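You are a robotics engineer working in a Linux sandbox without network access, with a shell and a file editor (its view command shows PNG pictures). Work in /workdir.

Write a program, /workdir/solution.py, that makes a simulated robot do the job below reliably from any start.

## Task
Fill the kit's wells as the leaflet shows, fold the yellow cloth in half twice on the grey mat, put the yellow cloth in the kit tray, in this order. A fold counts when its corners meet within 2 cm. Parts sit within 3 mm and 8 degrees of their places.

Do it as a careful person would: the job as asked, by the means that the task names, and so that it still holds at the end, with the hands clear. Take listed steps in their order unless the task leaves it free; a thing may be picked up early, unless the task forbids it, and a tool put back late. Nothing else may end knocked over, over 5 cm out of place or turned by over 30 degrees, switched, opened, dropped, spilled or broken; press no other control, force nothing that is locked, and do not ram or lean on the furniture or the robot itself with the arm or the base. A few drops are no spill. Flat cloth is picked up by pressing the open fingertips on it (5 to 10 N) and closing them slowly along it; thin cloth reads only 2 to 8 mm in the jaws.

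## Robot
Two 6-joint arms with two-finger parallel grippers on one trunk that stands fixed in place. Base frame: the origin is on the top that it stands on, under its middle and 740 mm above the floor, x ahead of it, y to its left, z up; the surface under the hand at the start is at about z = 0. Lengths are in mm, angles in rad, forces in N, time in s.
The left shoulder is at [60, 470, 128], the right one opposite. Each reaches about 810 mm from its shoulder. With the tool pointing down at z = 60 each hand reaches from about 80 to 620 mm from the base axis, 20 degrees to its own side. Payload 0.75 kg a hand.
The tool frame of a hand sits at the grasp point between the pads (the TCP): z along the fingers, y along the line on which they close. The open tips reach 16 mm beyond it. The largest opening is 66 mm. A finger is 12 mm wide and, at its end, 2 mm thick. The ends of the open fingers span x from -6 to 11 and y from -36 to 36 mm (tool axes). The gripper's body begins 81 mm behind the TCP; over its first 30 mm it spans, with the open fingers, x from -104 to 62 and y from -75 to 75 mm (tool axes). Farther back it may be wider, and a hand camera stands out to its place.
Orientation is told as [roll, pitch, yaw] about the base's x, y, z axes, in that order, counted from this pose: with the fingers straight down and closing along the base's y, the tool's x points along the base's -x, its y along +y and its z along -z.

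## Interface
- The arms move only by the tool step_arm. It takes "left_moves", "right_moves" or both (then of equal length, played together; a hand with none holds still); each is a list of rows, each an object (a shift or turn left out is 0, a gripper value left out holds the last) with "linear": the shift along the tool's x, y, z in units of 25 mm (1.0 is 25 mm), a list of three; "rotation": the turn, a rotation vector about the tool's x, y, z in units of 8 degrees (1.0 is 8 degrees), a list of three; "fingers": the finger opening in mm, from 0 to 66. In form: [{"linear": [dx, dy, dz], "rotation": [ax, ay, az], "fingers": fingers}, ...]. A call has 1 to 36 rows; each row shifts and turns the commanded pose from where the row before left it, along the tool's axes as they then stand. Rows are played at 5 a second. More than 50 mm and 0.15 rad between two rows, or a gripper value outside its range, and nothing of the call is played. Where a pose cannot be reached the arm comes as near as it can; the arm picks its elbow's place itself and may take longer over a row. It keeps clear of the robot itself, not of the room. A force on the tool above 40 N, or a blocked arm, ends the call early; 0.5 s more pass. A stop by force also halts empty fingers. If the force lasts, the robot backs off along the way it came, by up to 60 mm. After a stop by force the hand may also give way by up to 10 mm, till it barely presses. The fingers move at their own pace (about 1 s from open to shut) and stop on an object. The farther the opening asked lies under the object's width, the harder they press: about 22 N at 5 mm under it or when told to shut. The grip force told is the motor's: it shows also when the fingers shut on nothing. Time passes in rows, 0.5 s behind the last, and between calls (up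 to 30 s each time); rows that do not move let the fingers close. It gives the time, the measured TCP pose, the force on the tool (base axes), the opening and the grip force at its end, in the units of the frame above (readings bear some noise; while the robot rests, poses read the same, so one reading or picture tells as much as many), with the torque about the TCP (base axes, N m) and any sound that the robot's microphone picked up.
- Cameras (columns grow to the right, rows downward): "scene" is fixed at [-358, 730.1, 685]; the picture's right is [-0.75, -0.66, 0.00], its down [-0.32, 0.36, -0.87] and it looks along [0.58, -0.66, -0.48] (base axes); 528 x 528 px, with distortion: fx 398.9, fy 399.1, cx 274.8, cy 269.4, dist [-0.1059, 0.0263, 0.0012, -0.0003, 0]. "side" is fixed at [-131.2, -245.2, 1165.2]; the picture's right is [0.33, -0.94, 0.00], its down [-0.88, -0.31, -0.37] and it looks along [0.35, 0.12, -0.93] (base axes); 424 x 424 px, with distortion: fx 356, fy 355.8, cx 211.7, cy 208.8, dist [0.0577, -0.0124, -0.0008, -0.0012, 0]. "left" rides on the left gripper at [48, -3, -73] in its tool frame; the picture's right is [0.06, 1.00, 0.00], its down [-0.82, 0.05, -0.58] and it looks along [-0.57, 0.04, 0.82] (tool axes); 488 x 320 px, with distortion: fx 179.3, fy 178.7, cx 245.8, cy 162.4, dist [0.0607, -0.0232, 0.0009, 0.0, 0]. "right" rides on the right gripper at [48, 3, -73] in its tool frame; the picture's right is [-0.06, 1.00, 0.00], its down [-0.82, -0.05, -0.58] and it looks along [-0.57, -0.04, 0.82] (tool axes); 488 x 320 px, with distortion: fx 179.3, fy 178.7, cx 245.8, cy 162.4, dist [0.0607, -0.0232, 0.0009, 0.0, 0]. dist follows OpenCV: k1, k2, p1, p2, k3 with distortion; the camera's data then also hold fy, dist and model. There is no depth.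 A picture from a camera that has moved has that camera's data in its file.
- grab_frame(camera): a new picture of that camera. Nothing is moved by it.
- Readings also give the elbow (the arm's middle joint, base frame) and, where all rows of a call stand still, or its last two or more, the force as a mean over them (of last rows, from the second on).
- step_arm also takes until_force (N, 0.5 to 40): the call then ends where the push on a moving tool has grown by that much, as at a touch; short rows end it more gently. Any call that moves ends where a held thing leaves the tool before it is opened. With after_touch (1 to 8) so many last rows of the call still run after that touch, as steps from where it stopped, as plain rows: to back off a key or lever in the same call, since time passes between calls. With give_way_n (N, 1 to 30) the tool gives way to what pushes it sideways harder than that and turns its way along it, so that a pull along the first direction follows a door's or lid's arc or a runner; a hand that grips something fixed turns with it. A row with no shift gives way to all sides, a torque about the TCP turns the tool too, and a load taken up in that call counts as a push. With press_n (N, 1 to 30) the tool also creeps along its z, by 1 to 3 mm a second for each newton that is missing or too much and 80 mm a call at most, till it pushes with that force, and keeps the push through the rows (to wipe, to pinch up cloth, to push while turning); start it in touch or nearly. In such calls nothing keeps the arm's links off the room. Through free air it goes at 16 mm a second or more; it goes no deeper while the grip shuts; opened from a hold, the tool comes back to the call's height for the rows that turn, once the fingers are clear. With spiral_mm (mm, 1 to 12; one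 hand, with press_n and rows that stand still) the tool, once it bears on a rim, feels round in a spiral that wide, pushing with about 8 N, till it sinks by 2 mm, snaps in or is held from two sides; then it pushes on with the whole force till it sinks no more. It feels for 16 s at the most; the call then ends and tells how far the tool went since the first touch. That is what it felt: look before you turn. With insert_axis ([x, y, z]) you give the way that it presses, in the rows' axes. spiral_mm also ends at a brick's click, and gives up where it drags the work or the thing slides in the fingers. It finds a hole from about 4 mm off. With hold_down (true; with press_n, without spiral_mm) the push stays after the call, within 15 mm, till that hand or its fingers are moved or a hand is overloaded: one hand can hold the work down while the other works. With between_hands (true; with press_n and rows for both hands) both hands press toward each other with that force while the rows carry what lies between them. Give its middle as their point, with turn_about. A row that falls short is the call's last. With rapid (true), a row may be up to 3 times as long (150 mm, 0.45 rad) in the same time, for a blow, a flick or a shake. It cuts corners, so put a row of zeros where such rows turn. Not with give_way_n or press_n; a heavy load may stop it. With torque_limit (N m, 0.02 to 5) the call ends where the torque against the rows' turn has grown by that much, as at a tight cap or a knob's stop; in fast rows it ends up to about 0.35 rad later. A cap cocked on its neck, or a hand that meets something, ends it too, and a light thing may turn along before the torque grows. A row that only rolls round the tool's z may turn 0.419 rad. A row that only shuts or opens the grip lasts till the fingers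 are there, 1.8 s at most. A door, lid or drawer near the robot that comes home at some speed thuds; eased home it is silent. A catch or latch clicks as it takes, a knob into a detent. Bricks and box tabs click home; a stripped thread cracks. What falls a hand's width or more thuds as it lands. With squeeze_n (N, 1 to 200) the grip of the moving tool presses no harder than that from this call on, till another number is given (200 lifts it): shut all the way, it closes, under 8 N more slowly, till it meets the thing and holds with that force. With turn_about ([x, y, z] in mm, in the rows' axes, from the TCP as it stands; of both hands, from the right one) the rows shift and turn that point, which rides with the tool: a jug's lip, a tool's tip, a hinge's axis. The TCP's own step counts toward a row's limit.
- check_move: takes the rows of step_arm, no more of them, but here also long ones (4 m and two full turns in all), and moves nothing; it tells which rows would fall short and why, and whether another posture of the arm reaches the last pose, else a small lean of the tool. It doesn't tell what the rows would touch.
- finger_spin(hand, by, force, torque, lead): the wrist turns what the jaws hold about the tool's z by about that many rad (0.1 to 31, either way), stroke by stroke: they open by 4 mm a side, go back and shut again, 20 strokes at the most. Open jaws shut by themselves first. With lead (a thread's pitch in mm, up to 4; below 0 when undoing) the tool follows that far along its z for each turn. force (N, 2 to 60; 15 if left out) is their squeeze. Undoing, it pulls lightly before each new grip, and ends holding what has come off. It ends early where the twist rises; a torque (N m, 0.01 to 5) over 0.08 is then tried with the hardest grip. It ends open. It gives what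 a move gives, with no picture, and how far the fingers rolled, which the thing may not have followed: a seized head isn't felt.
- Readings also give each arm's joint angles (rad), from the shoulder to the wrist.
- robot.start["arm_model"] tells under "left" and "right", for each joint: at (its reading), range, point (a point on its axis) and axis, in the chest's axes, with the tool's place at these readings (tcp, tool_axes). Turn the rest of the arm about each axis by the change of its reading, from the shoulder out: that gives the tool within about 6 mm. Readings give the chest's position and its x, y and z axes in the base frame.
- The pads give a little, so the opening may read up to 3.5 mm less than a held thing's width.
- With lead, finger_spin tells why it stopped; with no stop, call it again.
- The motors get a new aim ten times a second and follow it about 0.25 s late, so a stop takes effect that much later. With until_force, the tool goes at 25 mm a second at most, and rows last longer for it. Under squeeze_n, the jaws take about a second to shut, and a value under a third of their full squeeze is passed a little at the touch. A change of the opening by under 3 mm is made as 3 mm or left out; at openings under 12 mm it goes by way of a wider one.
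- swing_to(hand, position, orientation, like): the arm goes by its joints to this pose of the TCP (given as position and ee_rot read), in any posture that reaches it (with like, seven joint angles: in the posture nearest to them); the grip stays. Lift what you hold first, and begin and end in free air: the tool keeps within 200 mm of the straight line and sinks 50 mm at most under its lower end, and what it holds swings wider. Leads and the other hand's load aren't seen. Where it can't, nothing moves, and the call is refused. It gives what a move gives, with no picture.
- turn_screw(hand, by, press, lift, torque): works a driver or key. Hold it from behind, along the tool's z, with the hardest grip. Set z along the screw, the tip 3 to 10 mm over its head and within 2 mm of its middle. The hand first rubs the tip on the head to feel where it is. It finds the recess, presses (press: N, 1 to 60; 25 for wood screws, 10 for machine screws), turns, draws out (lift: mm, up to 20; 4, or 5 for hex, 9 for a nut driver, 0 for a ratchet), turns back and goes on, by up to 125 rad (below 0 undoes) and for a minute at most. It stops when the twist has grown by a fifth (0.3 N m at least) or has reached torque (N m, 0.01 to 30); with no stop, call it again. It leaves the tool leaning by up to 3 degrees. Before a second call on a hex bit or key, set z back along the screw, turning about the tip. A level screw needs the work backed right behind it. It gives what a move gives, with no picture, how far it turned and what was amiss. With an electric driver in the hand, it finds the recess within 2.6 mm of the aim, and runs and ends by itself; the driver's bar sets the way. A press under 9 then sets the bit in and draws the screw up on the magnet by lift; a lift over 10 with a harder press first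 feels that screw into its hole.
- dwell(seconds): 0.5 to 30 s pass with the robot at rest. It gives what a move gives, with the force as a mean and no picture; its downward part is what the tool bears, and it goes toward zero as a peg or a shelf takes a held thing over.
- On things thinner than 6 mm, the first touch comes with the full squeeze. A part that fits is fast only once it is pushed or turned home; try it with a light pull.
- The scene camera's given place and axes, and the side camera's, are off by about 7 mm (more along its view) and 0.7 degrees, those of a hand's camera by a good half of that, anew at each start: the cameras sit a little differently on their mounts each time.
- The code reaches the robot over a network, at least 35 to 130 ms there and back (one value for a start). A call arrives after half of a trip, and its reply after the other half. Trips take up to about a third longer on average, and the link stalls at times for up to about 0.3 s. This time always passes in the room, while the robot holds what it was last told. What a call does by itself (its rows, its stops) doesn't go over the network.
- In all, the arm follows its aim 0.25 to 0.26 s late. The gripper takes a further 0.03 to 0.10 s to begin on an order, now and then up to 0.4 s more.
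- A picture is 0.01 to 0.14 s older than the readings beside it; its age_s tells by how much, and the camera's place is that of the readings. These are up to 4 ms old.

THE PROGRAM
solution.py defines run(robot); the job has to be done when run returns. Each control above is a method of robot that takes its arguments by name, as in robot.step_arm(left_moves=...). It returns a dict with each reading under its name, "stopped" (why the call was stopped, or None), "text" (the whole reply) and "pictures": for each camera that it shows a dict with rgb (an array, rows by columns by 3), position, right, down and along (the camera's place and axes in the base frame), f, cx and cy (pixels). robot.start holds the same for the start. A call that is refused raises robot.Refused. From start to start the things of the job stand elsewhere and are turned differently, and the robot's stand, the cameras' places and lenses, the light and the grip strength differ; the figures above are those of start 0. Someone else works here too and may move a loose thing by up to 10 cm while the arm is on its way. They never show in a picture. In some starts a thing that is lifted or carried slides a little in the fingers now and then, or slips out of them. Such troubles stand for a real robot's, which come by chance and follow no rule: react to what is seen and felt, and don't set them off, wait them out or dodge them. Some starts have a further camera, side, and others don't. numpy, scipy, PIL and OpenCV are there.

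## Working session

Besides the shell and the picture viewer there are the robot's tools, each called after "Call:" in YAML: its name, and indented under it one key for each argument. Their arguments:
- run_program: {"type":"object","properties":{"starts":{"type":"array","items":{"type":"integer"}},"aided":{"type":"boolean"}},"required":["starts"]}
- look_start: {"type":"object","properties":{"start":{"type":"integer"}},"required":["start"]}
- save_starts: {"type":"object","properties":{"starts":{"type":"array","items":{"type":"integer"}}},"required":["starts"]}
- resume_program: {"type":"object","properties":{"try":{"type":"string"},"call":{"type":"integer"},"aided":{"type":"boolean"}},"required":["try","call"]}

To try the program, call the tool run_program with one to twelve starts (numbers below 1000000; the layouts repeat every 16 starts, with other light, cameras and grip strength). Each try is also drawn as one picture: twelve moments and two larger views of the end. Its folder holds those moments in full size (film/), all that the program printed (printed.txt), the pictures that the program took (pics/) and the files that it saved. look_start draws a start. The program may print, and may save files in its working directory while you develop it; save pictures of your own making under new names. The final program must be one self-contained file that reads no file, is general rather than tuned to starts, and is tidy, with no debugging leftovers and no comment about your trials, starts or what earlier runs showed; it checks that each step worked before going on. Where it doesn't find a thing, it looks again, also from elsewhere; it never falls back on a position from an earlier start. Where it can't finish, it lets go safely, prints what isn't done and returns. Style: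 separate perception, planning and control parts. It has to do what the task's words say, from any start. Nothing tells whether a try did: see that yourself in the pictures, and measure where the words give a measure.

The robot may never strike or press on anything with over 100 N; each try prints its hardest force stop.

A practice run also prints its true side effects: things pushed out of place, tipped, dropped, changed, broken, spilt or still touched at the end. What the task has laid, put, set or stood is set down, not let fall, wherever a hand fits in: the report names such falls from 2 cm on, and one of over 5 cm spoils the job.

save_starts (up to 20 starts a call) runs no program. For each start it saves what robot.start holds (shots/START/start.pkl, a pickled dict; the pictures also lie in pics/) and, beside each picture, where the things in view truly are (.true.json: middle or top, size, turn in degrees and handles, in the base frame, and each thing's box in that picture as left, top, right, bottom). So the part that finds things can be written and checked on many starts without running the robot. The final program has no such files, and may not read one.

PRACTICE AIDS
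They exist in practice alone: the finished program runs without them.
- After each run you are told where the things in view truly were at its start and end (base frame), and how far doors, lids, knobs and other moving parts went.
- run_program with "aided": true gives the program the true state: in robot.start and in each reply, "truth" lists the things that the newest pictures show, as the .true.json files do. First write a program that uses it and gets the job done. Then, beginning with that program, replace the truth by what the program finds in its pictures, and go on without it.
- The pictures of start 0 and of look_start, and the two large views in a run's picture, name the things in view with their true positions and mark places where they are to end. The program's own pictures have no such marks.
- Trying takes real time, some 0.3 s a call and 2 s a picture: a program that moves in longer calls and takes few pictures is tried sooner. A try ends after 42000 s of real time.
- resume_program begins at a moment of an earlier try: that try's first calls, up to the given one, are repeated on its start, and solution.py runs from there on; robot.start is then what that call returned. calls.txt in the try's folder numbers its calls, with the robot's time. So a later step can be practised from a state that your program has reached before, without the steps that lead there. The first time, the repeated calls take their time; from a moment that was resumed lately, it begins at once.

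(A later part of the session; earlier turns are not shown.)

```bash
cd /workdir; cat src/55_cloth_plans.py
```

```text
# ======================================================================================
# Planning: sweeps with the cloth
# ======================================================================================

# How a hand may lean: about the line on which its fingers close, and toward the inner finger.
LEVEL_LEANS = grid([0, -7, 7, -14, 14, -21, 21, -28, 28], [0]) * DEG
FREE_LEANS = np.r_[grid([0, -7, 7, -14, 14, -21, 21, -28, 28, -38, 38, -50, 50], [0]), grid([0, -14, 14, -28, 28, -42, 42], [-18, 18]),
                   grid([0, -20, 20, -38, 38], [-38, 38])] * DEG
HOVER = 90.0
RELEASE_GAP, DRAW_OFF, PACKET_DRAW = 13.0, 24.0, 14.0
IMPOSSIBLE = -500


@dataclass
class Stop:
    """A place that the fingertips pass and the way from them in which the inner finger lies.

    The hand may turn from that way by play.  If it is to be level, both fingertips are equally high, unless a tilt lowers the outer one.
    """
    point: np.ndarray
    inner: np.ndarray
    play: float = 0.0
    level: bool = False
    tilt: float = 0.0


@dataclass
class Sweep:
    """The tool poses of one hand from its pinch to its release; side is that of the inner finger along the tool's y."""
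    poses: list
    surfaces: list
    side: int
    gap: float
    merit: float


def rate(room, ease=1.0):
    """What it costs to have this little room round an arm, and this little ease in its joints."""
    return room - 16 + 30 * np.minimum(ease - 0.3, 0) - 1e3 * ((room < 2) | (ease < 0.04))


class Choices:
    """All ways in which a hand can stand at each of its stops, and how good they are by room and reach."""

    def __init__(self, arm, scene, stops, gap, side):
        self.side, self.gap, self.stages = side, gap, []
        for stop in stops:
            body = tips = hand_points(gap if stop is stops[0] else 8)
            if stop is stops[-1] and self.stages:
                body = np.r_[body, hand_points(RELEASE_GAP + 5)[::2] - side * DRAW_OFF * Y]
            leans = FREE_LEANS if self.stages and not stop.level else LEVEL_LEANS
            stances = np.array([(*lean, turn) for lean in leans for turn in {0, -stop.play, stop.play}])
            yaw = bearing(side * stop.inner) - np.pi / 2
            poses = [tool_pose(stop.point, yaw + turn, pitch, side * (stop.tilt - toward)) * Pose(-TIP) for pitch, toward, turn in stances]
            lowest = 0.1 if self.stages else stop.point[2] + 0.1
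            poses = [pose.shifted(max(lowest - pose(tips)[:, 2].min(), 0) * Z) for pose in poses]
            joints = np.array([arm.joints(pose) for pose in poses])
            ease = np.array([arm.margin(q) for q in joints])
            kept = np.flatnonzero(ease >= min(0.04, ease.max()))
            poses, surfaces = [poses[index] for index in kept], np.float32([arm.surfaces(q, body) for q in joints[kept]])
            merit = rate(self.room(scene, surfaces), ease[kept]) - 5 * norm(stances[kept] * [1, 1.5, 3])
            if not self.stages:
                above = [arm.joints(pose.shifted(HOVER * Z)) for pose in poses]
                merit += rate(self.room(scene, np.array([arm.surfaces(q, body) for q in above])), np.array([arm.margin(q) for q in above])) / 2
                merit -= 20 * stances[kept, 0] ** 2
            good = np.argsort(-merit)[:40]
            self.stages.append(([poses[index] for index in good], joints[kept][good], surfaces[good], merit[good], stances[kept, 0][good]))

    @staticmethod
    def room(scene, surfaces):
        return room_for(scene, np.maximum(surfaces[:, 0], [-np.inf, -np.inf, 0]))

    def best(self, stiffness, others=None):
        """The best sweep, if twisting the cloth costs stiffness and the other arm has these surfaces at the stops."""
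        totals, trails, last = np.zeros(1), [[]], None
        for index, (_, joints, surfaces, merit, pitches) in enumerate(self.stages):
            if others is not None:
                merit = merit + rate(room_beside(others[index], surfaces))
            table = totals[:, None] + merit
            if last is not None:
                steps = abs(last[0][:, None] - joints)[..., 3:].max(-1)
                table = table - 6 * steps - 1e3 * (steps > 2.6) - stiffness * abs(last[1][:, None] - pitches)
            totals, trails, last = table.max(0), [trails[before] + [choice] for choice, before in enumerate(table.argmax(0))], (joints, pitches)
        chosen = list(zip(self.stages, trails[totals.argmax()]))
        return Sweep([stage[0][choice] for stage, choice in chosen], [stage[2][choice] for stage, choice in chosen],
                     self.side, self.gap, totals.max())


def merit_of(sweeps):
    return sum(sweep.merit for sweep in sweeps.values())


def best_sweeps(arms, scene, stops, gap, stiffness):
    """The best way to take one hand, or both together, through their stops, leaning as room and reach need."""
    choices = {name: [Choices(arms[name], scene, own, gap, side) for side in (1, -1)] for name, own in stops.items()}

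    def best(name, others=None):
        return max((choice.best(stiffness, others) for choice in choices[name]), key=lambda sweep: sweep.merit)

    alone = {name: best(name) for name in stops}
    if len(stops) == 1 or merit_of(alone) < IMPOSSIBLE:
        return alone
    plans = []
    for first, second in itertools.permutations(stops):
        plan = {first: best(first, [[stop.point + np.outer(np.arange(0, 240, 20), Z)] * 2 for stop in stops[second]])}
        for name, other in ((second, first), (first, second), (second, first)):
            plan[name] = best(name, plan[other].surfaces)
        plans.append(plan)
    return max(plans, key=merit_of)


def is_clear_between(arms, scene, sweeps):
    """Whether there is room and reach on the legs from stop to stop too."""
    paths = joint_paths(arms, {name: sweep.poses for name, sweep in sweeps.items()}, 200)
    surfaces = {name: np.array([arms[name].surfaces(q, hand_points(8)) for q in path]) for name, path in paths.items()}
    if len(sweeps) == 2 and min(room_beside(*pair) for pair in zip(*surfaces.values())) <= 0:
        return False
    return all(Choices.room(scene, surfaces[name]).min() > 0 and min(map(arms[name].margin, path)) > -0.1 for name, path in paths.items())


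def plan_sweeps(arms, scene, stops, gap, stiffness=0.0):
    """The sweeps through the stops; None if there is no room or reach for them."""
    for part in ({name: own[:1] for name, own in stops.items()}, stops):
        sweeps = best_sweeps(arms, scene, part, gap, stiffness)
        if merit_of(sweeps) < IMPOSSIBLE:
            return None
    if not is_clear_between(arms, scene, sweeps):
        LOG("not clear between")
        return None
    return sweeps


# ======================================================================================
# Planning: what to do with the cloth
# ======================================================================================

SPREAD_GAP, FOLD_GAP, ARCH_GAP, STOW_GAP = 42, 44, 62, 38
ARCH_DRAW, ARCH_HEIGHTS = 45, {"right": 22, "left": 13}
# How far from the packet's free end the inner finger stands to clasp its fold, and the tilt that takes the outer one under it.
CLASP_REACH, CLASP_TILT = 130, 10 * DEG
# Where the folded edge is laid, the best place first, and the way there: x in that place's frame, z, and a swerve in degrees.
STRIP_PLACES = [placed(x, y, -37 * DEG) * Pose(50 * X) for x, y in ((210, 112), (212, 124), (198, 112), (200, 126), (225, 124))]
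STRIP_WAY = [(-178, 155, 0), (-158, 129, 0), (-113, 117, 0), (-22, 26, 0), (0, 7, 0)]
PACKET_PLACES = [placed(x, y, yaw * DEG) for x, y, yaw in ((182, 58, -128), (190, 55, -135), (172, 72, -135), (195, 70, -128), (172, 58, -150))]
PACKET_WAY = [(-190, 155, -20), (-170, 129, -20), (-133, 116, 0), (-48, 25, 0), (-30, 11, 0), (0, 9, 0)]
BEHIND_FOLD = -57 * X
OPENING_PLACE = np.array([230.0, 140.0, 0.0])


@dataclass
class Move:
    """Something to do with the cloth: the hands' sweeps, where its middle will lie then, and how hard the fingertips press at first."""
    kind: str
    sweeps: dict
    middle: np.ndarray
    force: float

    @property
    def is_drag(self):
        """Whether the cloth is only drawn over the table, from one stop to another."""
        return all(len(sweep.poses) == 2 for sweep in self.sweeps.values())

    @property
    def summit(self):
        """The number of the highest stop, at which the cloth is left a moment to come to rest."""
        return int(np.argmax([pose(TIP)[2] for pose in next(iter(self.sweeps.values())).poses]))


def turning(start, end, share):
    return heading(bearing(start) + share * wrap(bearing(end) - bearing(start)))


def line_across(start, end):
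    """A frame midway between two points with its y toward the second, and half their distance."""
    return placed(*(start + end)[:2] / 2, bearing(np.cross(end - start, Z))), norm(end - start) / 2


def middle_line(outline, way):
    """The same for the line that halves the cloth across this way."""
    tips = outline.quad(way)
    return line_across(*(tips[[0, 3]] + tips[[1, 2]]) / 2)


def gate_of(scene):
    """A frame in the gap between the mast and the nearest part in its well, with its x on the way into the tray's bay."""
    part = min(PARTS, key=lambda part: norm(scene.tray(part.well.p)))
    well = at_height(scene.tray(part.well.p), 0)
    return line_across(ROBOT_FOOTPRINTS[0][2] * unit(well), well - part.radius * unit(well))[0]


def edge_options(outline, creased):
    """Pairs of corners to lift the cloth by, anticlockwise, those first that are likeliest to be the ends of one of its edges.

    Each comes with whether that is sure, which it isn't near the creased places.
    """
    corners, options = outline.corners(), []
    merits = {corner: corner.merit * all(norm((corner.tip - place)[:2]) > 70 for place in creased) for corner in corners}
    for first, second in itertools.permutations(corners, 2):
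        edge, way = outline.edge(first, second), unit(second.tip - first.tip)
        if len(edge) <= len(outline.points) / 2 and 225 < norm(second.tip - first.tip) < 345:
            passed = max([c.merit for c in corners if 0 < (c.place - first.place) % len(outline.points) < len(edge) + 30], default=0)
            bow = abs(np.cross(edge - first.tip, way)[:, 2]).max()
            straight, whole = np.exp(-(bow / 30) ** 2), np.exp(-((norm(np.diff(edge, axis=0)).sum() - CLOTH_SIDE) / 30) ** 2)
            sure = min(merits[first], merits[second]) > 0.45 + 0.2 * way[1] and bow < 24 and whole > 0.5
            options.append((merits[first] + merits[second] + straight + whole - 0.5 * passed + sure * (3 - way[1] / 2), first, second, sure))
    return [option[1:] for option in sorted(options, key=lambda option: -option[0])]


def spread_stops(pinches, place):
    """Stops that lift the cloth till it hangs from both hands, and lay it out along a frame's x, with the held edge tucked in at its origin."""
    way = np.sign(place.R[0, 0])
    ends = np.array([pinches[name].point for name in ("right", "left")])
    across, half, stops = unit(ends[1] - ends[0]), norm(ends[1] - ends[0]) / 2, {}
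    inner = np.sign(pinches["left"].inner @ np.cross(across, Z)) * way * place.R[:, 0]
    path = [(-268, 300), (-258, 240), (-215, 218), (-113, 105), (-40, 25), (0, 6)]
    for name, side in (("right", -1), ("left", 1)):
        pinch = pinches[name]
        halfway = (ends.mean(0) + place(path[0][0] * X)) / 2 + side * (half - 3) * turning(across, way * place.R[:, 1], 0.5)
        stops[name] = [pinch, Stop(pinch.point - side * 3 * across + 70 * Z, pinch.inner, 20 * DEG),
                       Stop(halfway + 220 * Z, turning(pinch.inner, inner, 0.5), 20 * DEG)]
        stops[name] += [Stop(place([x, way * side * half, z]), inner) for x, z in path]
    return stops


def folding_stops(line, spots, place, way):
    """Stops that pinch the cloth at spots along a frame's y, lift it till its halves hang together, and lay it down by a way to a place.

    Its free end brushes the table in passing and so trails flat, and the rest comes down drawn tight.
    With a swerve the left hand starts farther back, turned by that angle about the right one, and so brushes longer.
    """
    stops = {}
    for name, y in spots.items():
        slack = y - np.sign(y)
        stops[name] = [Stop(line(y * Y), -line.R[:, 0]), Stop(line([0, slack, 153]), -line.R[:, 0])]
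        for x, z, swerve in way:
            frame = place * placed(x, spots["right"], swerve * DEG)
            stops[name].append(Stop(frame([0, slack - spots["right"], z]), -frame.R[:, 0], level=z < 30))
    return stops


def skimming(layers):
    """How far above the table the fingertips begin to feel for the top one of so many layers."""
    return (1.5 + 2 * layers) * Z if layers else 0 * Z


def in_a_row(made, kind):
    return len(list(itertools.takewhile(lambda move: move.startswith(kind), made[::-1])))


class ClothPlanner:
    """Gives the moves for which there is room and reach, the best first."""

    def __init__(self, arms, scene):
        self.arms, self.scene = arms, scene
        far_edge = grid([132], np.linspace(-170, 170, 12), [5])
        squares = [placed(x, 165, 0) for x in range(255, 210, -5)]
        self.square = next((square for square in squares if room_for(scene, square(far_edge)) > 10), squares[-1])

    def next_moves(self, outline, form, spoilt, made, left_at):
        """Moves that bring the job on from a form of the cloth, or undo it if it is spoilt.

        made lists the kinds of move so far, and left_at is where the fingers last let go.
        """
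        if spoilt:
            is_strip = outline.shape()[0][-1] > 0.75 * CLOTH_SIDE
            yield from self.openings(outline) if is_strip else self.peels(outline)
            yield from self.shifts(outline, OPENING_PLACE)
        elif form != SHEET:
            yield from self.second_folds(outline) if form == STRIP else self.stows(outline)
            yield from self.shifts(outline, (STRIP_PLACES if form == STRIP else PACKET_PLACES)[0](BEHIND_FOLD))
        elif outline.has_form(SHEET, np.clip(1.5 * (len(made) - 12), 0, 12)):
            yield from self.first_folds(outline)
        if spoilt or form == SHEET:
            yield from self.opening_moves(outline, made, left_at)

    def opening_moves(self, outline, made, left_at):
        pulled, slid, share = in_a_row(made, "pull"), in_a_row(made, "slide"), outline.area / CLOTH_SIDE ** 2
        if (in_a_row(made, "spread") and share > 0.75) or (0 < slid < 3 and share < 0.95):
            way = 1 if made[-1].endswith("near") else -1
            for sign in (1, -1):
                yield from itertools.islice(self.unrollings(outline, sign * way), 1)
        pulls = self.pulls(outline, left_at[-1] if pulled else np.inf)
        if len(made) < 2 or (share > 0.9 and pulled < 4):
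            yield from itertools.islice(pulls, 1)
        doubled = share < 0.7 and any(kind.startswith("spread") for kind in made)
        for first, second, sure in edge_options(outline, [] if pulled or slid else left_at)[:5]:
            if (sure and share > 0.4) or pulled >= (3 if doubled else 5):
                LOG("EDGE", sure, [(c.tip[:2], WHICH(c)) for c in (first, second)])
                yield from itertools.islice(self.spreads(outline, [first.tip, second.tip], 2 * doubled if sure else 3), 1)
        yield from pulls

    def moves(self, kind, stops, middle, gap, force, stiffness=20):
        """The move through these stops, or none if it can't be made."""
        sweeps = plan_sweeps(self.arms, self.scene, stops, gap, stiffness)
        return [Move(kind, sweeps, middle, force)] if sweeps else []

    def drags(self, kind, point, shift, middle):
        """Moves that draw a point of the cloth along under the shut fingertips of either hand."""
        for name, yaw in itertools.product(self.arms, np.array([0, 90, 45, -45]) * DEG):
            yield from self.moves(kind, {name: [Stop(place, heading(yaw), level=True) for place in (point, point + shift)]}, middle, 0, 6)

    def lies_free(self, points, margin):
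        """Whether these points are on the mat and clear of all things."""
        return room_for(self.scene, points + margin * Z) > margin and (abs(self.scene.mat.inverse()(points)[:, :2]) <= MAT_HALF[:2] + 1).all()

    def pull_options(self, outline, last):
        """Corners and shifts to draw them outward by, those first that take up most slack and leave the cloth nearest to its place."""
        corners, options = outline.outer_corners(), []
        for index, corner in enumerate(corners):
            others = np.roll([other.tip for other in corners], -index, 0)[1:]
            spans, full = norm(corner.tip - others), (CLOTH_SIDE - 4) * np.sqrt([1, 2, 1])
            ways = unit(np.linspace(unit(corner.tip - others[0]), unit(corner.tip - others[2]), 9))
            for shift in (ways[:, None] * np.arange(30, 340, 15)[:, None]).reshape(-1, 3):
                goal = corner.tip + shift
                drawn = norm(goal - others)
                tips = np.r_[[goal], goal + np.minimum(drawn, full)[:, None] * unit(others - goal)]
                taken_up = np.minimum(drawn - spans, np.maximum(np.minimum(4 * (full - spans - 6), 1.2 * (full - spans) + 30), 0))
                merit = taken_up @ [1, 0.5, 1] * (0.6 + 0.4 * corner.merit) * (0.4 if norm(corner.tip - last) < 60 else 1)
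                (x, y, _), middle = self.square.inverse()([goal, tips.mean(0)])
                merit -= norm(middle * [1, 0.6, 0]) ** 2 / 60 + (abs(x) - 0.75 * abs(y)) ** 2 / 80 + 0.05 * norm(shift)
                if x < 146 and y < 222:
                    options.append((merit, corner, shift, tips))
        for _, corner, shift, tips in sorted(options, key=lambda option: -option[0]):
            trail = np.r_[np.linspace(tips, np.roll(tips, 1, 0), 12).reshape(-1, 3), np.linspace(corner.tip, tips[0], 12)]
            if room_for(self.scene, trail + 6 * Z) > 6 and self.lies_free(tips[:1], 6):
                yield corner, shift

    def pulls(self, outline, last):
        """Moves that draw a corner outward over the table."""
        for corner, shift in itertools.islice(self.pull_options(outline, last), 0, 90, 3):
            point = outline.foothold(corner.tip, corner.inward, 12)
            if point is not None:
                LOG("PULL", corner.tip, shift, WHICH(corner), round(norm(point - corner.tip)))
                yield from itertools.islice(self.drags("pull", point, shift, self.square(-20 * X)), 1)

    def shifts(self, outline, goal):
        """Moves that draw the folded cloth to a goal by its leading edge."""
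        shift = goal - outline.centre
        lead = outline.points[(unit(outline.points - outline.centre) @ shift).argmax()]
        return self.drags("shift", lead - 25 * unit(shift), shift, goal) if norm(shift) > 25 else []

    def spreads(self, outline, tips, layers):
        """Moves that lift the cloth by a pair of corners and lay it out, away from the robot or toward it.

        Where there may be several layers, they skim the top one, a little farther in.
        """
        inner = np.cross(Z, unit(tips[1] - tips[0]))
        points = [outline.foothold(tip, inner, SPREAD_GAP + 14 * bool(layers)) for tip in tips]
        if any(point is None for point in points) or norm(points[0] - points[1]) < 190:
            return
        options = [("spread away", ("right", "left"), placed(103, 0, 0))]
        options += [("spread near", ("left", "right"), placed(x, y, np.pi)) for x, y in ((-155, 40), (-145, 30), (-130, 30), (-120, 10))]
        for kind, names, place in options:
            pinches = {name: Stop(point + skimming(layers), inner, 15 * DEG * bool(layers)) for name, point in zip(names, points)}
            place = self.square * place
            if unit(pinches["left"].point - pinches["right"].point)[1] > -0.2:
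                yield from self.moves(kind, spread_stops(pinches, place), place(-130 * X), SPREAD_GAP, 0 if layers else 5, stiffness=0)

    def unrollings(self, outline, way):
        """Moves that draw the spread cloth away (way 1) or near (-1), so that a tuck in the trailing edge rolls out."""
        edge, _ = line_across(*outline.quad(way * X)[1:3])
        for shift in grid([65, 50], [0, 20, -20, 40, -40, 60, -60], [0]) @ edge.R.T:
            if self.lies_free(outline.points[::10] + shift, 4):
                stops = [Stop(edge(-25 * X) + step, edge.R[:, 1]) for step in (0, shift)]
                yield from self.moves("slide away" if way > 0 else "slide near", {"left": stops}, outline.centre + shift, 60, 6)

    def openings(self, outline):
        """Moves that spread a strip out again by the corners of its top layer."""
        along = outline.long_way(Y)
        left, right = outline.quad(np.cross(Z, along))[1:3]
        for inset in (26, 40, 12):
            yield from itertools.islice(self.spreads(outline, [left - inset * along, right + inset * along], 2), 1)

    def peels(self, outline):
        """Moves that skim the packet's top layer at its free end and draw it away from the fold, which so rolls open."""
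        gate, tray = gate_of(self.scene), self.scene.tray
        end = line_across(*outline.quad(gate.R[:, 0])[[0, 3]])[0]
        in_tray = (abs(tray.inverse()(end(42 * X))) < TRAY_RIM).all()
        start = end([42, 0, TRAY_FLOOR * in_tray]) + skimming(4)
        if in_tray:
            via = [Stop(gate([x, 0, 62]), gate.R[:, 0], 15 * DEG) for x in (40, -25)]
            options = [(via, gate * Pose(x * X)) for x in (-240, -210, -180)]
        else:
            ways = heading(np.array([80, 72, 88, 64, 96, 110]) * DEG)
            options = [([], placed(*(start + 310 * way)[:2], bearing(-way))) for way in ways if norm(start - OPENING_PLACE) < 140]
            options = [option for option in options if room_for(self.scene, option[1](grid(np.arange(-50, 300, 10), [-80, 80], [8]))) > 8]
        for via, place in options:
            stops = [Stop(start, end.R[:, 0], 15 * DEG), Stop(start + end.R @ [-15, 0, 38], end.R[:, 0], 15 * DEG)] + via
            stops += [Stop(place([x, 0, z]), place.R[:, 0], 15 * DEG) for x, z in ((-25, 45), (0, 10))]
            yield from self.moves("peel", {"right" if in_tray else "left": stops}, place(110 * X), SPREAD_GAP, 0)

    def first_folds(self, outline):
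        """Moves that pinch the flat cloth at both ends of its middle line, and lay it down as a strip."""
        line, half = middle_line(outline, X)
        for place in STRIP_PLACES:
            stops = folding_stops(line, {"right": 20 - half, "left": half - 20}, place, STRIP_WAY)
            yield from self.moves("first fold", stops, place(BEHIND_FOLD), FOLD_GAP, 8)

    def second_folds(self, outline):
        """Moves that pinch both layers of the strip at the ends of its middle line, and lay it down as a packet that faces the gate."""
        line, half = middle_line(outline, outline.long_way(gate_of(self.scene).R[:, 0]))
        for place in PACKET_PLACES:
            stops = folding_stops(line * Pose(ARCH_DRAW * Y), {"right": half - 14, "left": 18 - half}, place, PACKET_WAY)
            for name, (first, *_) in stops.items():
                stops[name][:1] = [Stop(first.point + shift, first.inner, level=True) for shift in (-ARCH_DRAW * line.R[:, 1], ARCH_HEIGHTS[name] * Z)]
            yield from self.moves("second fold", stops, place(BEHIND_FOLD), FOLD_GAP, 8)

    def stows(self, outline):
        """Moves that take the packet by its fold and draw it over the rim into the tray's bay, so low that it never hangs."""
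        gate, tray = gate_of(self.scene), self.scene.tray
        way = [Stop(gate([x, 0, z]), -gate.R[:, 0]) for x, z in ((-25, 53), (40, 58))]
        way += [Stop(tray(point), tray.R @ heading(turn * DEG), level=point[2] < 40) for point, turn in
                (((-42, 55, 58), 75), ((-38, -10, 48), 90), ((-34, -42, 30), 90), ((-32, -62, TRAY_FLOOR + 10), 90))]
        tips = outline.quad(gate.R[:, 0])
        back, edge = (tips[0] + tips[3]) / 2, line_across(*tips[1:3])[0]
        for deeper, force in ((0, 4), (2, 7), (10, 8)):
            point = edge([edge.inverse()(back)[0] + CLASP_REACH + STOW_GAP / 2 - deeper, 0, 0.5])
            point += self.scene.floor_at(point) * Z
            ahead = [stop for stop in way[:-3] if (stop.point - point) @ gate.R[:, 0] > 10] + way[-3:]
            stops = [Stop(point, -edge.R[:, 0], tilt=CLASP_TILT), Stop(point + edge.R @ [5, 0, 30], -edge.R[:, 0])] + ahead
            yield from self.moves("stow", {"right": stops}, at_height(tray(-32 * X), 0), STOW_GAP, force)


def cloth_lookouts(arm, spot, spread):
    """Tool poses from which a hand's camera sees the table round a spot, strip by strip, from as nearly above as it can."""
    toward = np.sign(arm.shoulder[1])
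    poses = []
    for x, y in np.array([(-0.45, 0.95), (0.45, 0.3), (-0.45, -0.3), (0.45, -0.95)]) * [spread, toward * spread]:
        target = at_height(spot, 0) + [x, y, 0]
        options = (gaze(arm, target + [0, toward * 70, height] + back * unit((arm.shoulder - target) * [1, 1, 0]), target, -toward * 90 * DEG)
                   for back in (0, 40, -40, 80, -80, 120, 170, 230, 300) for height in (330, 290))
        poses += itertools.islice((pose for pose in options if arm.margin(arm.joints(pose)) > 0.06), 1)
    return poses


def gaze(arm, eye, spot, yaw):
    """A tool pose with the camera at eye that has a spot in the part of its picture that the fingers leave free."""
    level = tool_pose([0, 0, 0], yaw).R
    sight, wanted = level @ unit([-0.25, 0, 1]), unit(spot - eye)
    R = rotation(unit(np.cross(sight, wanted)) * np.arccos(sight @ wanted)) @ level
    return Pose(eye - R @ arm.mount.p, R)
```

```bash
cd /workdir; cat src/45_find_cloth.py src/60_control.py
```

```text
# ======================================================================================
# Perception: the cloth
# ======================================================================================

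# The forms that the cloth takes in turn, and for each the least and the greatest lengths of its sides, its greatest skew in
# degrees and the greatest stray of its outline.
SHEET, STRIP, PACKET = range(3)
FORMS = {SHEET: (286, 312, 4, 10.5), STRIP: ([138, 138, 280, 280], [156, 156, 312, 312], 5, 14), PACKET: (134, 164, 4.5, 8.7)}


@dataclass(eq=False)
class Corner:
    """A corner of the cloth's outline: its tip, the way into it, how much it looks like one of the cloth's own, and its place on the outline."""
    tip: np.ndarray
    inward: np.ndarray
    merit: float
    place: int


class Outline:
    """The outline of the cloth within a square round a spot, each place as the views from most nearly above show it."""

    def __init__(self, views, scene, spot, half, cell, height=1.5):
        self.origin, count = at_height(spot, height) - [half, half, 0], int(2 * half / cell)
        axis = (np.arange(count) + 0.5) * cell - 0.5
        points = self.origin + np.stack(np.meshgrid(axis, axis, [0]), -1)[:, :, 0]
        values, weights = [], []
        for view in views:
            pixels, sight = view.project(points).astype(np.float32), points - view.pose.p
            values.append(cv2.remap(view.yellowness, pixels, None, cv2.INTER_LINEAR))
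            weights.append(view.lookup(view.hidden, pixels)[1] * (300 * sight[..., 2] / norm(sight) ** 2) ** 16)
        best = np.max(weights, 0)
        value = np.average(values, 0, np.array(weights) + 1e-30)
        value[(best == 0) | (abs(scene.leaflet.inverse()(points)) < LEAFLET_HALF + 9 * Z).all(-1)] = 0
        size = (int(count * cell),) * 2
        self.unseen = cv2.copyMakeBorder(cv2.resize(np.uint8(best == 0), size)[1:-1, 1:-1], 1, 1, 1, 1, cv2.BORDER_CONSTANT, value=1)
        sheen = (value > 0.18) & (abs(scene.mat.inverse()(points)) < MAT_HALF + [-8, -8, 99]).all(-1)
        value = np.maximum(value, 0.6 * cv2.erode(np.uint8(sheen), np.ones((3, 3)), iterations=int(4 / cell)))
        mask = np.uint8(cv2.resize(value.astype(np.float32), size, interpolation=cv2.INTER_CUBIC) > 0.45)
        contours = cv2.findContours(mask, cv2.RETR_EXTERNAL, cv2.CHAIN_APPROX_NONE)[0]
        contour = max(contours, key=cv2.contourArea, default=np.zeros((1, 1, 2), np.int32))
        self.area = cv2.contourArea(contour)
        self.mask = cv2.drawContours(np.zeros_like(mask), [contour], 0, 1, -1)
        self.centre = self.origin * [1, 1, 0] + np.r_[np.argwhere(self.mask).mean(0)[::-1], 0]
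        self.points = self.origin * [1, 1, 0] + self.evened(contour[::-1, 0])
        self.sure = self.at(cv2.dilate(self.unseen, np.ones((7, 7))), self.points) == 0

    @staticmethod
    def evened(contour):
        """Points 1 mm apart on a closed line of cells."""
        line = gaussian_filter1d(contour.astype(float), 1, axis=0, mode="wrap")
        line = np.r_[line, line[:1]]
        run = np.r_[0, np.cumsum(norm(np.diff(line, axis=0)))]
        steps = np.arange(0, max(run[-1], 1))
        return np.c_[np.interp(steps, run, line[:, 0]), np.interp(steps, run, line[:, 1]), 0 * steps]

    def at(self, image, points):
        cells = np.clip(np.rint(points - self.origin).astype(int), 0, len(image) - 1)
        return image[cells[..., 1], cells[..., 0]]

    def along(self, place, steps):
        return self.points[(place + np.asarray(steps)) % len(self.points)]

    def corners(self):
        """The outline's outward corners, anticlockwise: the sharp ones, and those whose tip is tucked in."""
        places, found = np.arange(len(self.points)), []
        for step, corner_at in ((12, self.sharp_corner), (40, self.blunt_corner)):
            ahead, behind = (unit(self.along(places, sign * step) - self.points) for sign in (1, -1))
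            opening = np.arctan2(np.cross(ahead, behind)[:, 2], (ahead * behind).sum(1)) % (2 * np.pi)
            sharpest = (opening == minimum_filter1d(opening, 7 + 2 * step, mode="wrap")) & (opening < 150 * DEG)
            found += map(corner_at, np.flatnonzero(sharpest & minimum_filter1d(self.sure, 31, mode="wrap")))
        kept = []
        for corner in sorted(found, key=lambda corner: -corner.merit):
            if all(norm(self.points[corner.place] - self.points[other.place]) > 28 for other in kept):
                kept.append(corner)
        return sorted(kept, key=lambda corner: corner.place)

    def outer_corners(self):
        """Four different corners that lie far out along the diagonals, anticlockwise from the near right one; the cloth's own go first."""
        ways = heading((np.arange(4) - 1.5) * np.pi / 2)
        corners = self.corners() + [self.sharp_corner(place) for place in (self.points @ ways.T).argmax(0)]
        tips = np.array([corner.tip for corner in corners])
        merits = tips @ ways.T + [[50 * corner.merit] for corner in corners]
        fours = itertools.product(*np.argsort(-merits, 0)[:5].T)
        return [corners[index] for index in max(fours, key=lambda four: merits[four, range(4)].sum() - 1e3 * (pdist(tips[list(four)]) < 30).sum())]

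    def arms_at(self, place, first, last):
        """The outline's two stretches on either side of a place: their middles and ways, the angle between them and how crooked they are."""
        arms = np.array([self.along(place, sign * np.arange(first, last)) for sign in (1, -1)])
        half = (last - first) // 2
        middles, ways = arms.mean(1), unit(arms[:, half:].mean(1) - arms[:, :half].mean(1))
        angle = np.arctan2(np.cross(*ways)[2], ways[0] @ ways[1]) % (2 * np.pi)
        return middles, ways, angle, abs(np.cross(arms - middles[:, None], ways[:, None])[..., 2]).mean()

    def sharp_corner(self, place):
        middles, ways, angle, crooked = self.arms_at(place, 4, 27)
        blunt = abs(np.cross(self.points[place] - middles, ways)[:, 2]).mean()
        merit = np.exp(-((angle - 88 * DEG) / (30 * DEG)) ** 2 - (crooked / 0.8) ** 2 - (blunt / 3.5) ** 2)
        return Corner(self.points[place], unit(ways.sum(0)), merit, place)

    def blunt_corner(self, place):
        middles, ways, angle, crooked = self.arms_at(place, 30, 90)
        if abs(angle - 88 * DEG) > 45 * DEG:
            return self.sharp_corner(place)
        tip = middles[0] + ways[0] * np.cross(middles[1] - middles[0], ways[1])[2] / np.sin(angle)
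        merit = 0.6 * np.exp(-((angle - 85 * DEG) / (30 * DEG)) ** 2 - (crooked / 2) ** 2 - (norm(self.points - tip).min() / 25) ** 2)
        return Corner(tip, unit(ways.sum(0)), merit, place) if merit > 0.1 else self.sharp_corner(place)

    def edge(self, first, second):
        """The outline from one corner on to another."""
        return np.r_[[first.tip], self.along(first.place, np.arange(30, (second.place - first.place) % len(self.points) - 29)), [second.tip]]

    def foothold(self, tip, inner, gap):
        """The place nearest to a corner at which both fingertips, open by gap along inner, stand on the cloth; None if there is none."""
        axes = np.array([inner, np.cross(Z, inner)])
        steps = grid(np.arange(10, 75, 1.5), np.arange(-54, 55, 1.5))
        feet = np.r_[[(-gap / 2 - 7, 0)], grid([-gap / 2, gap / 2], [-13, 13])] @ axes
        steps = steps[self.at(self.mask, tip + steps[:, None] @ axes + feet).all(1)]
        return tip + steps[(abs(steps) @ [2.5, 1]).argmin()] @ axes if len(steps) else None

    def side_line(self, start, end):
        """The straight line, in homogeneous form, that fits the outline between two of its corners."""
        x, y, _ = placed(*start[:2], bearing(end - start)).inverse()(self.points).T
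        near = self.points[(abs(y) < 25) & (x > 15) & (x < norm(end - start) - 15)]
        along_x, along_y, x, y = cv2.fitLine(np.float32(np.r_[near, [start, end]][:, :2]), cv2.DIST_HUBER, 0, 0.01, 0.001).ravel().astype(float)
        return np.cross([x, y, 1], [along_x, along_y, 0])

    def quad(self, way):
        """The points in which the lines of the four sides meet, anticlockwise, the first side running most nearly in this way."""
        turn = cv2.minAreaRect(self.points[:, :2].astype(np.float32))[2] * DEG
        tips = self.points[(self.points @ heading(turn + (np.arange(4) + 0.5) * np.pi / 2).T).argmax(0)]
        lines = np.array([self.side_line(*ends) for ends in zip(tips, np.roll(tips, -1, 0))])
        meets = np.cross(np.roll(lines, 1, 0), lines)
        tips = np.nan_to_num(meets / (meets[:, 2:] + 1e-9)) * [1, 1, 0]
        return np.roll(tips, -(unit(np.roll(tips, -1, 0) - tips) @ way).argmax(), 0)

    def long_way(self, toward):
        """The way in which the quad's longer sides run, the one of the two that leads more toward another."""
        tips = self.quad(X)
        along = unit(max(tips[[1, 2]].sum(0) - tips[[0, 3]].sum(0), tips[[2, 3]].sum(0) - tips[[0, 1]].sum(0), key=norm))
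        return along * np.sign(along @ toward)

    def shape(self):
        """The lengths of the quad's sides from the shortest up, how far its corners are from square, and how far the outline strays from it."""
        tips = self.quad(X)
        sides = np.roll(tips, -1, 0) - tips
        beyond = np.cross(self.points[:, None] - tips, unit(sides))[..., 2]
        return np.sort(norm(sides)), np.arcsin(abs((unit(sides) * np.roll(unit(sides), 1, 0)).sum(1)).max()), abs(beyond.max(1)).max()

    def has_form(self, form, slack=0.0):
        """Whether the outline is that of the cloth lying in this form, to within some slack."""
        sides, skew, stray = self.shape()
        least, most, most_skew, most_stray = FORMS[form]
        return (sides > np.subtract(least, slack)).all() and (sides < most).all() and skew < (most_skew + slack / 4) * DEG and stray < most_stray + slack

    def lies_in_bay(self, tray):
        x, y, _ = tray.inverse()(self.points).T
        return -TRAY_RIM[0] < x.min() and x.max() < FOAM_FRONT + 8 and abs(y).max() < TRAY_RIM[1]

    def has_moved(self, view):
        """Whether a view shows bare table well inside the outline."""
        inside = np.argwhere(cv2.erode(self.mask, np.ones((21, 21)))[::4, ::4])[:, ::-1] * 4
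        values, seen = view.lookup(view.yellowness, view.project(self.origin + np.c_[inside, np.zeros(len(inside))]))
        LOG("bare", seen.sum(), (values[seen] < 0.12).sum())
        return (values[seen] < 0.12).sum() > 25 + 0.03 * seen.sum()


# ======================================================================================
# Control: moving the hands
# ======================================================================================

ROW_SHIFT, ROW_TURN, MOST_ROWS = 25.0, 8 * DEG, 36
OTHER = {"left": "right", "right": "left"}
OUT_OF_REACH = "out of reach"
PARKS = {"left": tool_pose([300, 400, 230], -60 * DEG), "right": tool_pose([260, -330, 230], 45 * DEG)}


class Hand:
    """One arm as it is driven: where it is, and what it has been told.

    The joints stop short of their aim by their friction and hang below it by the arm's weight, so
    the pose that is commanded leads the wanted one by both.
    """

    PLAY = np.array([4.5, 8, 8, 0.5, 1, 5]) * 1e-3
    GIVE = np.array([0, 2.2, 3.2, 13, 13, 0]) * 1e-6

    def __init__(self, name, start):
        self.name = name
        self.arm = Arm(start["arm_model"][name], np.array(start["chest position"]))
        self.take(start)
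        self.arm.mount = self.read.inverse() * View(start["pictures"][name]).read_pose
        self.command = self.read
        self.lead, self.bias = np.zeros(6), np.zeros(6)
        self.aim, self.push = self.joints, 0.0

    def take(self, reply):
        roll, pitch, yaw = reply[self.name + "_ee_rot"]
        self.read = tool_pose(reply[self.name + "_position"], yaw, pitch, roll)
        self.joints = self.arm.read_joints(self.read)
        self.gap, self.squeezes = reply[self.name + "_finger_gap"], reply[self.name + "_gripper_force"] > 1.5
        self.holds = self.squeezes and self.gap > 0.7
        self.force = np.array(reply[self.name + "_wrist_force"])

    @property
    def pose(self):
        """Where the tool truly is."""
        return self.arm.true_pose(self.joints)

    @property
    def goal(self):
        """Where the tool was last meant to be."""
        return self.arm.true_pose(self.aim)

    @property
    def surfaces(self):
        return self.arm.surfaces(self.joints, hand_points(self.gap))

    def sag(self, q):
        return np.array([0, 0.002 + 0.018 * self.arm.levers(q)[0], 0.010, 0, 0, 0])

    def give(self, q):
        """How far the joints give way to the force with which the fingertips are to push on the table."""
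        if not self.push:
            return 0
        heights = np.array([self.arm.read_pose(q + step)(TIP)[2] for step in 1e-3 * np.eye(6)]) - self.arm.read_pose(q)(TIP)[2]
        return self.GIVE * self.push * heights * 1e3

    def row_to(self, q):
        """The row that brings the joints from their last aim to q, or as far toward it as a row can."""
        self.lead = np.clip(self.lead + 5 * (q - self.aim), -self.PLAY, self.PLAY)
        self.aim = q
        step = self.command.inverse() * self.arm.read_pose(self.arm.within_reach(q + self.lead + self.bias - self.sag(q) - self.give(q)))
        shift, turn = step.p, rotation_vector(step.R)
        share = 1 / max(norm(shift) / 49.5, norm(turn) / 0.148, 1)
        self.command = self.command * Pose(share * shift, rotation(share * turn))
        return {"linear": (share * shift / ROW_SHIFT).tolist(), "rotation": (share * turn / ROW_TURN).tolist()}

    def restart(self, command):
        """Goes on from where the joints are, the robot's commanded pose being this one."""
        self.command, self.aim = command, self.joints
        self.lead, self.bias = np.zeros(6), np.zeros(6)

    def go_on(self):
        """Goes on after the robot has made the pose in which it rests its commanded one."""
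        self.command, self.aim, self.bias = self.read, self.joints, self.sag(self.joints)

    def accept(self):
        """Takes the place where the joints have come to rest as their aim, without moving them."""
        self.bias = self.arm.read_joints(self.command) - self.joints - self.lead + self.sag(self.joints)
        self.aim = self.joints


class Driver:
    """Plays paths of true tool poses on the robot and takes pictures."""

    def __init__(self, robot):
        self.robot = robot
        self.hands = {name: Hand(name, robot.start) for name in ("left", "right")}
        self.arms = {name: hand.arm for name, hand in self.hands.items()}

    def take(self, reply):
        for hand in self.hands.values():
            hand.take(reply)
        return reply

    def look(self, camera):
        view = View(self.robot.grab_frame(camera=camera)["pictures"][camera])
        if camera in self.hands:
            hand = self.hands[camera]
            view.hand, view.gap = camera, hand.gap
            view.joints = hand.arm.read_joints(view.read_pose * hand.arm.mount.inverse())
            view.pose = hand.arm.true_pose(view.joints) * hand.arm.true_mount()
            view.hide_fingers(hand.arm.true_mount())
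            view.hide_small(self.hands[OTHER[camera]].surfaces[0], 16)
        return view

    def synchronise(self, name):
        """Makes the commanded pose known again, by a swing to where the hand is."""
        hand = self.hands[name]
        hand.restart(hand.arm.read_pose(hand.arm.within_reach(hand.joints - hand.sag(hand.joints))))
        angles = Rotation.from_matrix(hand.command.R @ POINTING_DOWN).as_euler("xyz")
        with contextlib.suppress(self.robot.Refused):
            self.take(self.robot.swing_to(hand=name, position=hand.command.p.tolist(), orientation=angles.tolist()))

    def play(self, paths, gaps=None, **options):
        """Plays lists of joint angles, one for each row, and gives why that was stopped, if it was.

        gaps gives a hand's opening, or a list of openings for the rows.
        """
        count = max(len(path) for path in paths.values())
        for first in range(0, count, MOST_ROWS):
            moves, commanded = {}, {}
            for name, path in paths.items():
                hand, rows = self.hands[name], []
                commanded[name] = [hand.command]
                for index in range(first, min(first + MOST_ROWS, count)):
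                    rows.append(hand.row_to(path[min(index, len(path) - 1)]))
                    commanded[name].append(hand.command)
                    if gaps and name in gaps:
                        openings = np.atleast_1d(gaps[name])
                        rows[-1]["fingers"] = float(np.clip(openings[min(index, len(openings) - 1)], 0, FULL_GAP))
                moves[name + "_moves"] = rows
            reply = self.take(self.robot.step_arm(**moves, **options))
            stopped = reply["stopped"]
            if stopped:
                for name in paths:
                    hand = self.hands[name]
                    if "on the row's line" in stopped:
                        hand.restart(nearest_on_path(commanded[name], hand.read.p))
                    else:
                        hand.go_on()
                return stopped
            short = [name for name in paths if any(key.startswith(name + " hand out of reach") for key in reply)]
            for name in short:
                LOG("SHORT", [v for k, v in reply.items() if "out of reach" in k])
                self.synchronise(name)
            if short:
                return OUT_OF_REACH
        return None

    def move(self, routes, speed=200.0, gaps=None, rest=0, **options):
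        """Moves hands together along straight lines through poses, and waits rest rows."""
        routes = {name: [self.hands[name].goal] + (route if isinstance(route, list) else [route]) for name, route in routes.items()}
        paths = joint_paths(self.arms, routes, speed)
        return self.play({name: path + path[-1:] * rest for name, path in paths.items()}, gaps, **options)

    def swing(self, scene, name, pose, gap):
        """Takes a hand that stands free to a pose, keeping clear of all things and of the other arm."""
        hand = self.hands[name]
        for _ in range(3):
            rows = free_swing(hand.arm, scene, hand.aim, hand.arm.joints(pose), hand_points(max(gap, hand.gap)), self.hands[OTHER[name]].surfaces)
            if self.play({name: rows}, {name: gap}) in (None, OUT_OF_REACH):
                return
            self.move({name: hand.goal.shifted(25 * Z)}, speed=60)
        raise Hindered("a hand met something")

    def settle(self, goals, point=TIP, tolerance=0.6, tries=3, upright=0.3):
        """Corrects hands that stand free near their goals till a point of the tool is within tolerance; its height counts by upright."""
        for _ in range(tries):
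            off = {}
            for name, goal in goals.items():
                self.hands[name].accept()
                miss = self.hands[name].pose(point) - goal(point)
                if norm(miss * [1, 1, upright]) > tolerance:
                    off[name] = goal if upright else goal.shifted(np.clip(miss[2], -3, 3) * Z)
            if not off:
                return
            self.move(off, speed=20)

    def grip(self, gaps, **options):
        """Opens or shuts fingers where the hands stand."""
        self.take(self.robot.step_arm(**{name + "_moves": [{"fingers": float(gap)}] for name, gap in gaps.items()}, **options))

    def shut_slowly(self, names):
        """Shuts hands in small steps where they stand."""
        first = max(self.hands[name].gap for name in names)
        rows = [{"fingers": float(gap)} for gap in np.r_[np.linspace(first, 13, 2 + int(first / 7))[1:], 0, 0]]
        if self.take(self.robot.step_arm(**{name + "_moves": rows for name in names}))["stopped"]:
            for name in names:
                self.hands[name].go_on()
            self.slide_fingers(dict.fromkeys(names, 0), 0)
        self.await_shut(names)

    def await_shut(self, names):
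        """Waits till fingers that were told to shut have come to press."""
        for _ in range(3):
            if not all(self.hands[name].squeezes for name in names):
                LOG("awaits", [self.hands[name].gap for name in names])
                self.take(self.robot.dwell(seconds=0.5))

    def slide_fingers(self, sides, gap, **options):
        """Opens or shuts hands slowly, moving each so that its finger on one side (1 or -1, along y) stays put, or rises to keep the other up."""
        hands = {name: self.hands[name] for name in sides}
        starts = {name: (hand.goal, hand.gap) for name, hand in hands.items()}

        def pose_at(name, opening):
            start, first = starts[name]
            shift = sides[name] * (first - opening) / 2 * start.R[:, 1]
            return start.shifted(shift + max(-2 * shift[2], 0) * (opening > first) * Z)

        for _ in range(4):
            ends = {name: np.maximum([hand.gap, gap], 13) for name, hand in hands.items()}
            count = 2 + int(max(np.ptp(pair) for pair in ends.values()) / 5.5)
            openings = {name: np.r_[np.linspace(*ends[name], count)[int(hand.gap > 13):], gap, gap] for name, hand in hands.items()}
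            paths = {name: [hand.arm.joints(pose_at(name, opening)) for opening in openings[name]] for name, hand in hands.items()}
            if not self.play(paths, openings, **options):
                return

    def press(self, names, force, thickness=3):
        """Pushes fingertips down with a force that have just been set on the table, or on cloth of up to some thickness."""
        for name in names:
            hand = self.hands[name]
            hand.aim, hand.push = hand.arm.joints(hand.goal.shifted(np.clip(hand.pose(TIP)[2] - 1, 0, thickness) * Z)), force
        self.play({name: [self.hands[name].aim] * 2 for name in names})

    def relax(self):
        for hand in self.hands.values():
            hand.push = 0.0

    def retire(self):
        """Sets down what the hands hold, opens them and takes them clear of all things."""
        self.relax()
        for name, hand in self.hands.items():
            self.synchronise(name)
            if hand.holds:
                self.move({name: hand.goal.shifted(-hand.goal(TIP)[2] * Z)}, speed=22, until_force=6)
                self.grip({name: min(hand.gap + 15, FULL_GAP)})
            self.move({name: hand.goal.shifted(max(150 - hand.goal.p[2], 0) * Z)}, speed=80)


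class Worker:
    """Moves one hand about among the things on the table."""

    def __init__(self, driver, scene, name):
        self.driver, self.scene, self.name = driver, scene, name
        self.hand = driver.hands[name]
        self.load = np.zeros((0, 3))

    def move(self, route, gap=None, **options):
        return self.driver.move({self.name: route}, gaps=None if gap is None else {self.name: gap}, **options)

    def travel(self, goal, gap=None, without=()):
        """Brings the hand over all things to the goal, or as near above it as there is room."""
        body = np.r_[hand_points(gap or self.hand.gap), hand_points(self.hand.gap), self.load]
        route = route_over(self.hand.arm, self.scene, self.hand.goal, goal, body, 14, without)
        if route[0].p[2] > self.hand.goal.p[2] + 3:
            self.move(route[0], speed=120)
        return self.move(route[1:], gap)

    def look_round(self, spots, gap=None, without=()):
        """Views of these spots of the table, each from two sides and from above all parts."""
        views = []
        for spot in spots:
            for pose in lookouts(self.hand.arm, spot):
                self.travel(pose, gap, without)
                views.append(self.driver.look(self.name))
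        return views
```

```bash
cd /workdir; cat dev/f2met.py; python3 dev/f2met.py 040 041 042 | tail -70
```

```text
import re,glob,sys,ast,numpy as np
rows=[]
for f in sorted(sum((glob.glob(f'/workdir/runs/{r}_start*/log.txt') for r in sys.argv[1:]),[])):
    for l in open(f):
        m=re.search(r'RESULT second fold pairs (\[.*?\]) C (\[\[.*?\]\]) ([\d.]+) \| seen \d+ (\[.*\]) ([\d.]+) ([\d.]+)',l)
        if m:
            pairs,C,top,s,sk,st=[ast.literal_eval(x) for x in m.groups()]; C=np.array(C,float)
            ok=min(s)>134 and max(s)<164 and sk<4.5 and st<8.7
            D3=np.linalg.norm(C[:,None]-C,axis=2); D2=np.linalg.norm((C[:,None]-C)[...,:2],axis=2); adj=([0,1,2,3],[1,2,3,0])
            rows.append((f.split('/')[-2][9:],ok,D3.max(),D2.max(),D3[adj].max(),D2[adj].max(),np.linalg.norm(C-C.mean(0),axis=1).max(),max(s),sk,st,top))
A=np.array([r[2:7] for r in rows if r[1]]); print(len(rows),'accepted',len(A),'over 20 (3D all, 2D all, 3D adjacent, 2D adjacent, mean):',(A>20).sum(0),'median',np.median(A,0).round(1))
for r in sorted(rows,key=lambda r:r[2]): print(r[0],'ok ' if r[1] else 'NOT',*[f'{x:5.1f}' for x in r[2:]])
49 accepted 40 over 20 (3D all, 2D all, 3D adjacent, 2D adjacent, mean): [8 5 5 4 0] median [16.1 15.4 14.4 13.5  9.9]
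186 ok    6.4   4.0   6.4   4.0   3.6 153.0   2.8   3.1  13.0
184 ok    7.1   5.0   7.1   5.0   3.9 153.0   1.4   1.6  14.0
154 ok    8.3   8.1   8.3   8.1   5.0 153.0   0.6   3.4  19.0
168 ok    9.8   5.4   9.3   5.4   5.8 153.0   2.0   2.0  13.0
175 ok   10.3   6.3  10.3   5.0   5.8 152.0   1.9   1.6  13.0
159 ok   10.6   7.3  10.6   5.7   6.2 152.0   1.8   2.3  13.0
166 ok   10.8   9.2   9.2   9.2   5.6 155.0   2.1   4.4  23.0
167 ok   11.7  10.0  11.4   9.0   8.0 155.0   2.0   2.8  19.0
160 ok   13.2  13.2  12.0  11.7   8.7 154.0   2.5   4.1  17.0
168 ok   13.6  13.0  13.6  13.0   9.5 151.0   2.4   3.1  18.0
162 ok   13.7  13.6  12.0  12.0   9.0 153.0   1.6   2.6  17.0
179 ok   13.7  13.2  13.2  13.2   9.4 155.0   3.5   3.7  16.0
160 ok   14.1  13.2  10.1   7.8   7.8 155.0   1.9   2.5  16.0
155 ok   14.6  14.3  10.3  10.0   8.5 154.0   2.4   2.9  16.0
174 ok   15.0  10.4  15.0  10.2   8.4 152.0   1.5   3.4  17.0
170 ok   15.4  15.3  12.7  11.7   9.7 153.0   2.9   3.9  20.0
151 ok   15.7  14.9  15.1  13.4  10.0 158.0   3.4   7.0  20.0
157 ok   15.8  15.0  12.5  12.2   9.9 154.0   1.6   3.5  18.0
183 ok   15.9  15.1  15.2  15.1  11.1 153.0   2.4   4.0  18.0
174 ok   16.1  15.3  14.4  13.0   9.8 153.0   1.7   2.1  20.0
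181 ok   16.2  16.0  14.2  13.6  10.5 153.0   1.9   3.2  17.0
155 ok   16.2  16.1  16.2  16.1   9.1 160.0   2.4   6.5  21.0
165 ok   16.3  16.0  15.8  15.0  10.7 152.0   1.2   2.3  20.0
161 ok   16.5  16.5  14.2  13.6   9.7 152.0   2.6   3.2  27.0
173 ok   16.5  16.5  16.5  16.5  11.0 152.0   2.5   2.8  17.0
159 ok   16.6  16.3  13.4  13.0  10.5 155.0   3.0   3.0  18.0
151 ok   16.8  16.6  16.8  16.6   9.7 156.0   1.3   4.7  24.0
164 ok   17.3  16.3  15.7  15.6  11.8 158.0   3.8   8.6  26.0
162 ok   17.7  17.5  14.4  14.3  10.8 152.0   2.6   3.9  21.0
167 ok   18.5  15.5  18.5  15.5  12.5 152.0   2.2   3.4  19.0
170 ok   18.5  18.4  15.0  15.0  12.0 153.0   3.5   2.9  22.0
176 ok   19.3  17.1  19.3  17.0  12.4 152.0   1.2   2.9  19.0
158 ok   20.0  18.8  17.7  17.7  13.5 156.0   3.6   5.1  17.0
156 ok   20.1  20.1  15.7  15.1  12.3 152.0   3.2   3.3  18.0
182 ok   20.2  19.3  18.5  16.6  12.2 158.0   2.7   7.3  19.0
177 ok   20.4  19.3  20.4  18.4  12.3 155.0   2.6   5.9  20.0
156 NOT  21.0  21.0  20.6  20.2  11.8 159.0   4.2   8.8  21.0
185 ok   22.0  21.2  22.0  21.2  14.8 151.0   3.3   3.0  23.0
158 NOT  22.2  22.0  19.7  19.7  14.4 159.0   4.6  12.7  23.0
180 ok   23.5  20.2  23.5  20.2  13.4 155.0   2.0   7.0  22.0
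163 ok   24.4  23.1  24.4  23.1  13.0 154.0   3.0   6.3  29.0
166 NOT  24.5  24.2  18.5  17.7  15.3 159.0   4.4  11.9  32.0
178 NOT  28.6  28.6  28.6  28.6  17.7 167.0   6.7   9.1  22.0
179 NOT  28.9  28.4  21.8  21.3  14.9 166.0   7.5  12.7  19.0
169 ok   31.8  29.8  30.6  29.8  19.7 151.0   2.1   3.8  22.0
171 NOT  37.4  37.2  35.3  35.2  21.3 168.0  10.9  17.7  26.0
152 NOT  41.5  41.3  40.0  40.0  26.5 177.0  12.9  22.8  25.0
181 NOT  55.0  55.0  45.6  45.6  28.9 177.0  11.2  17.2  16.0
180 NOT  94.8  94.8  94.8  94.8  49.8 182.0  18.9  38.3  26.0
```

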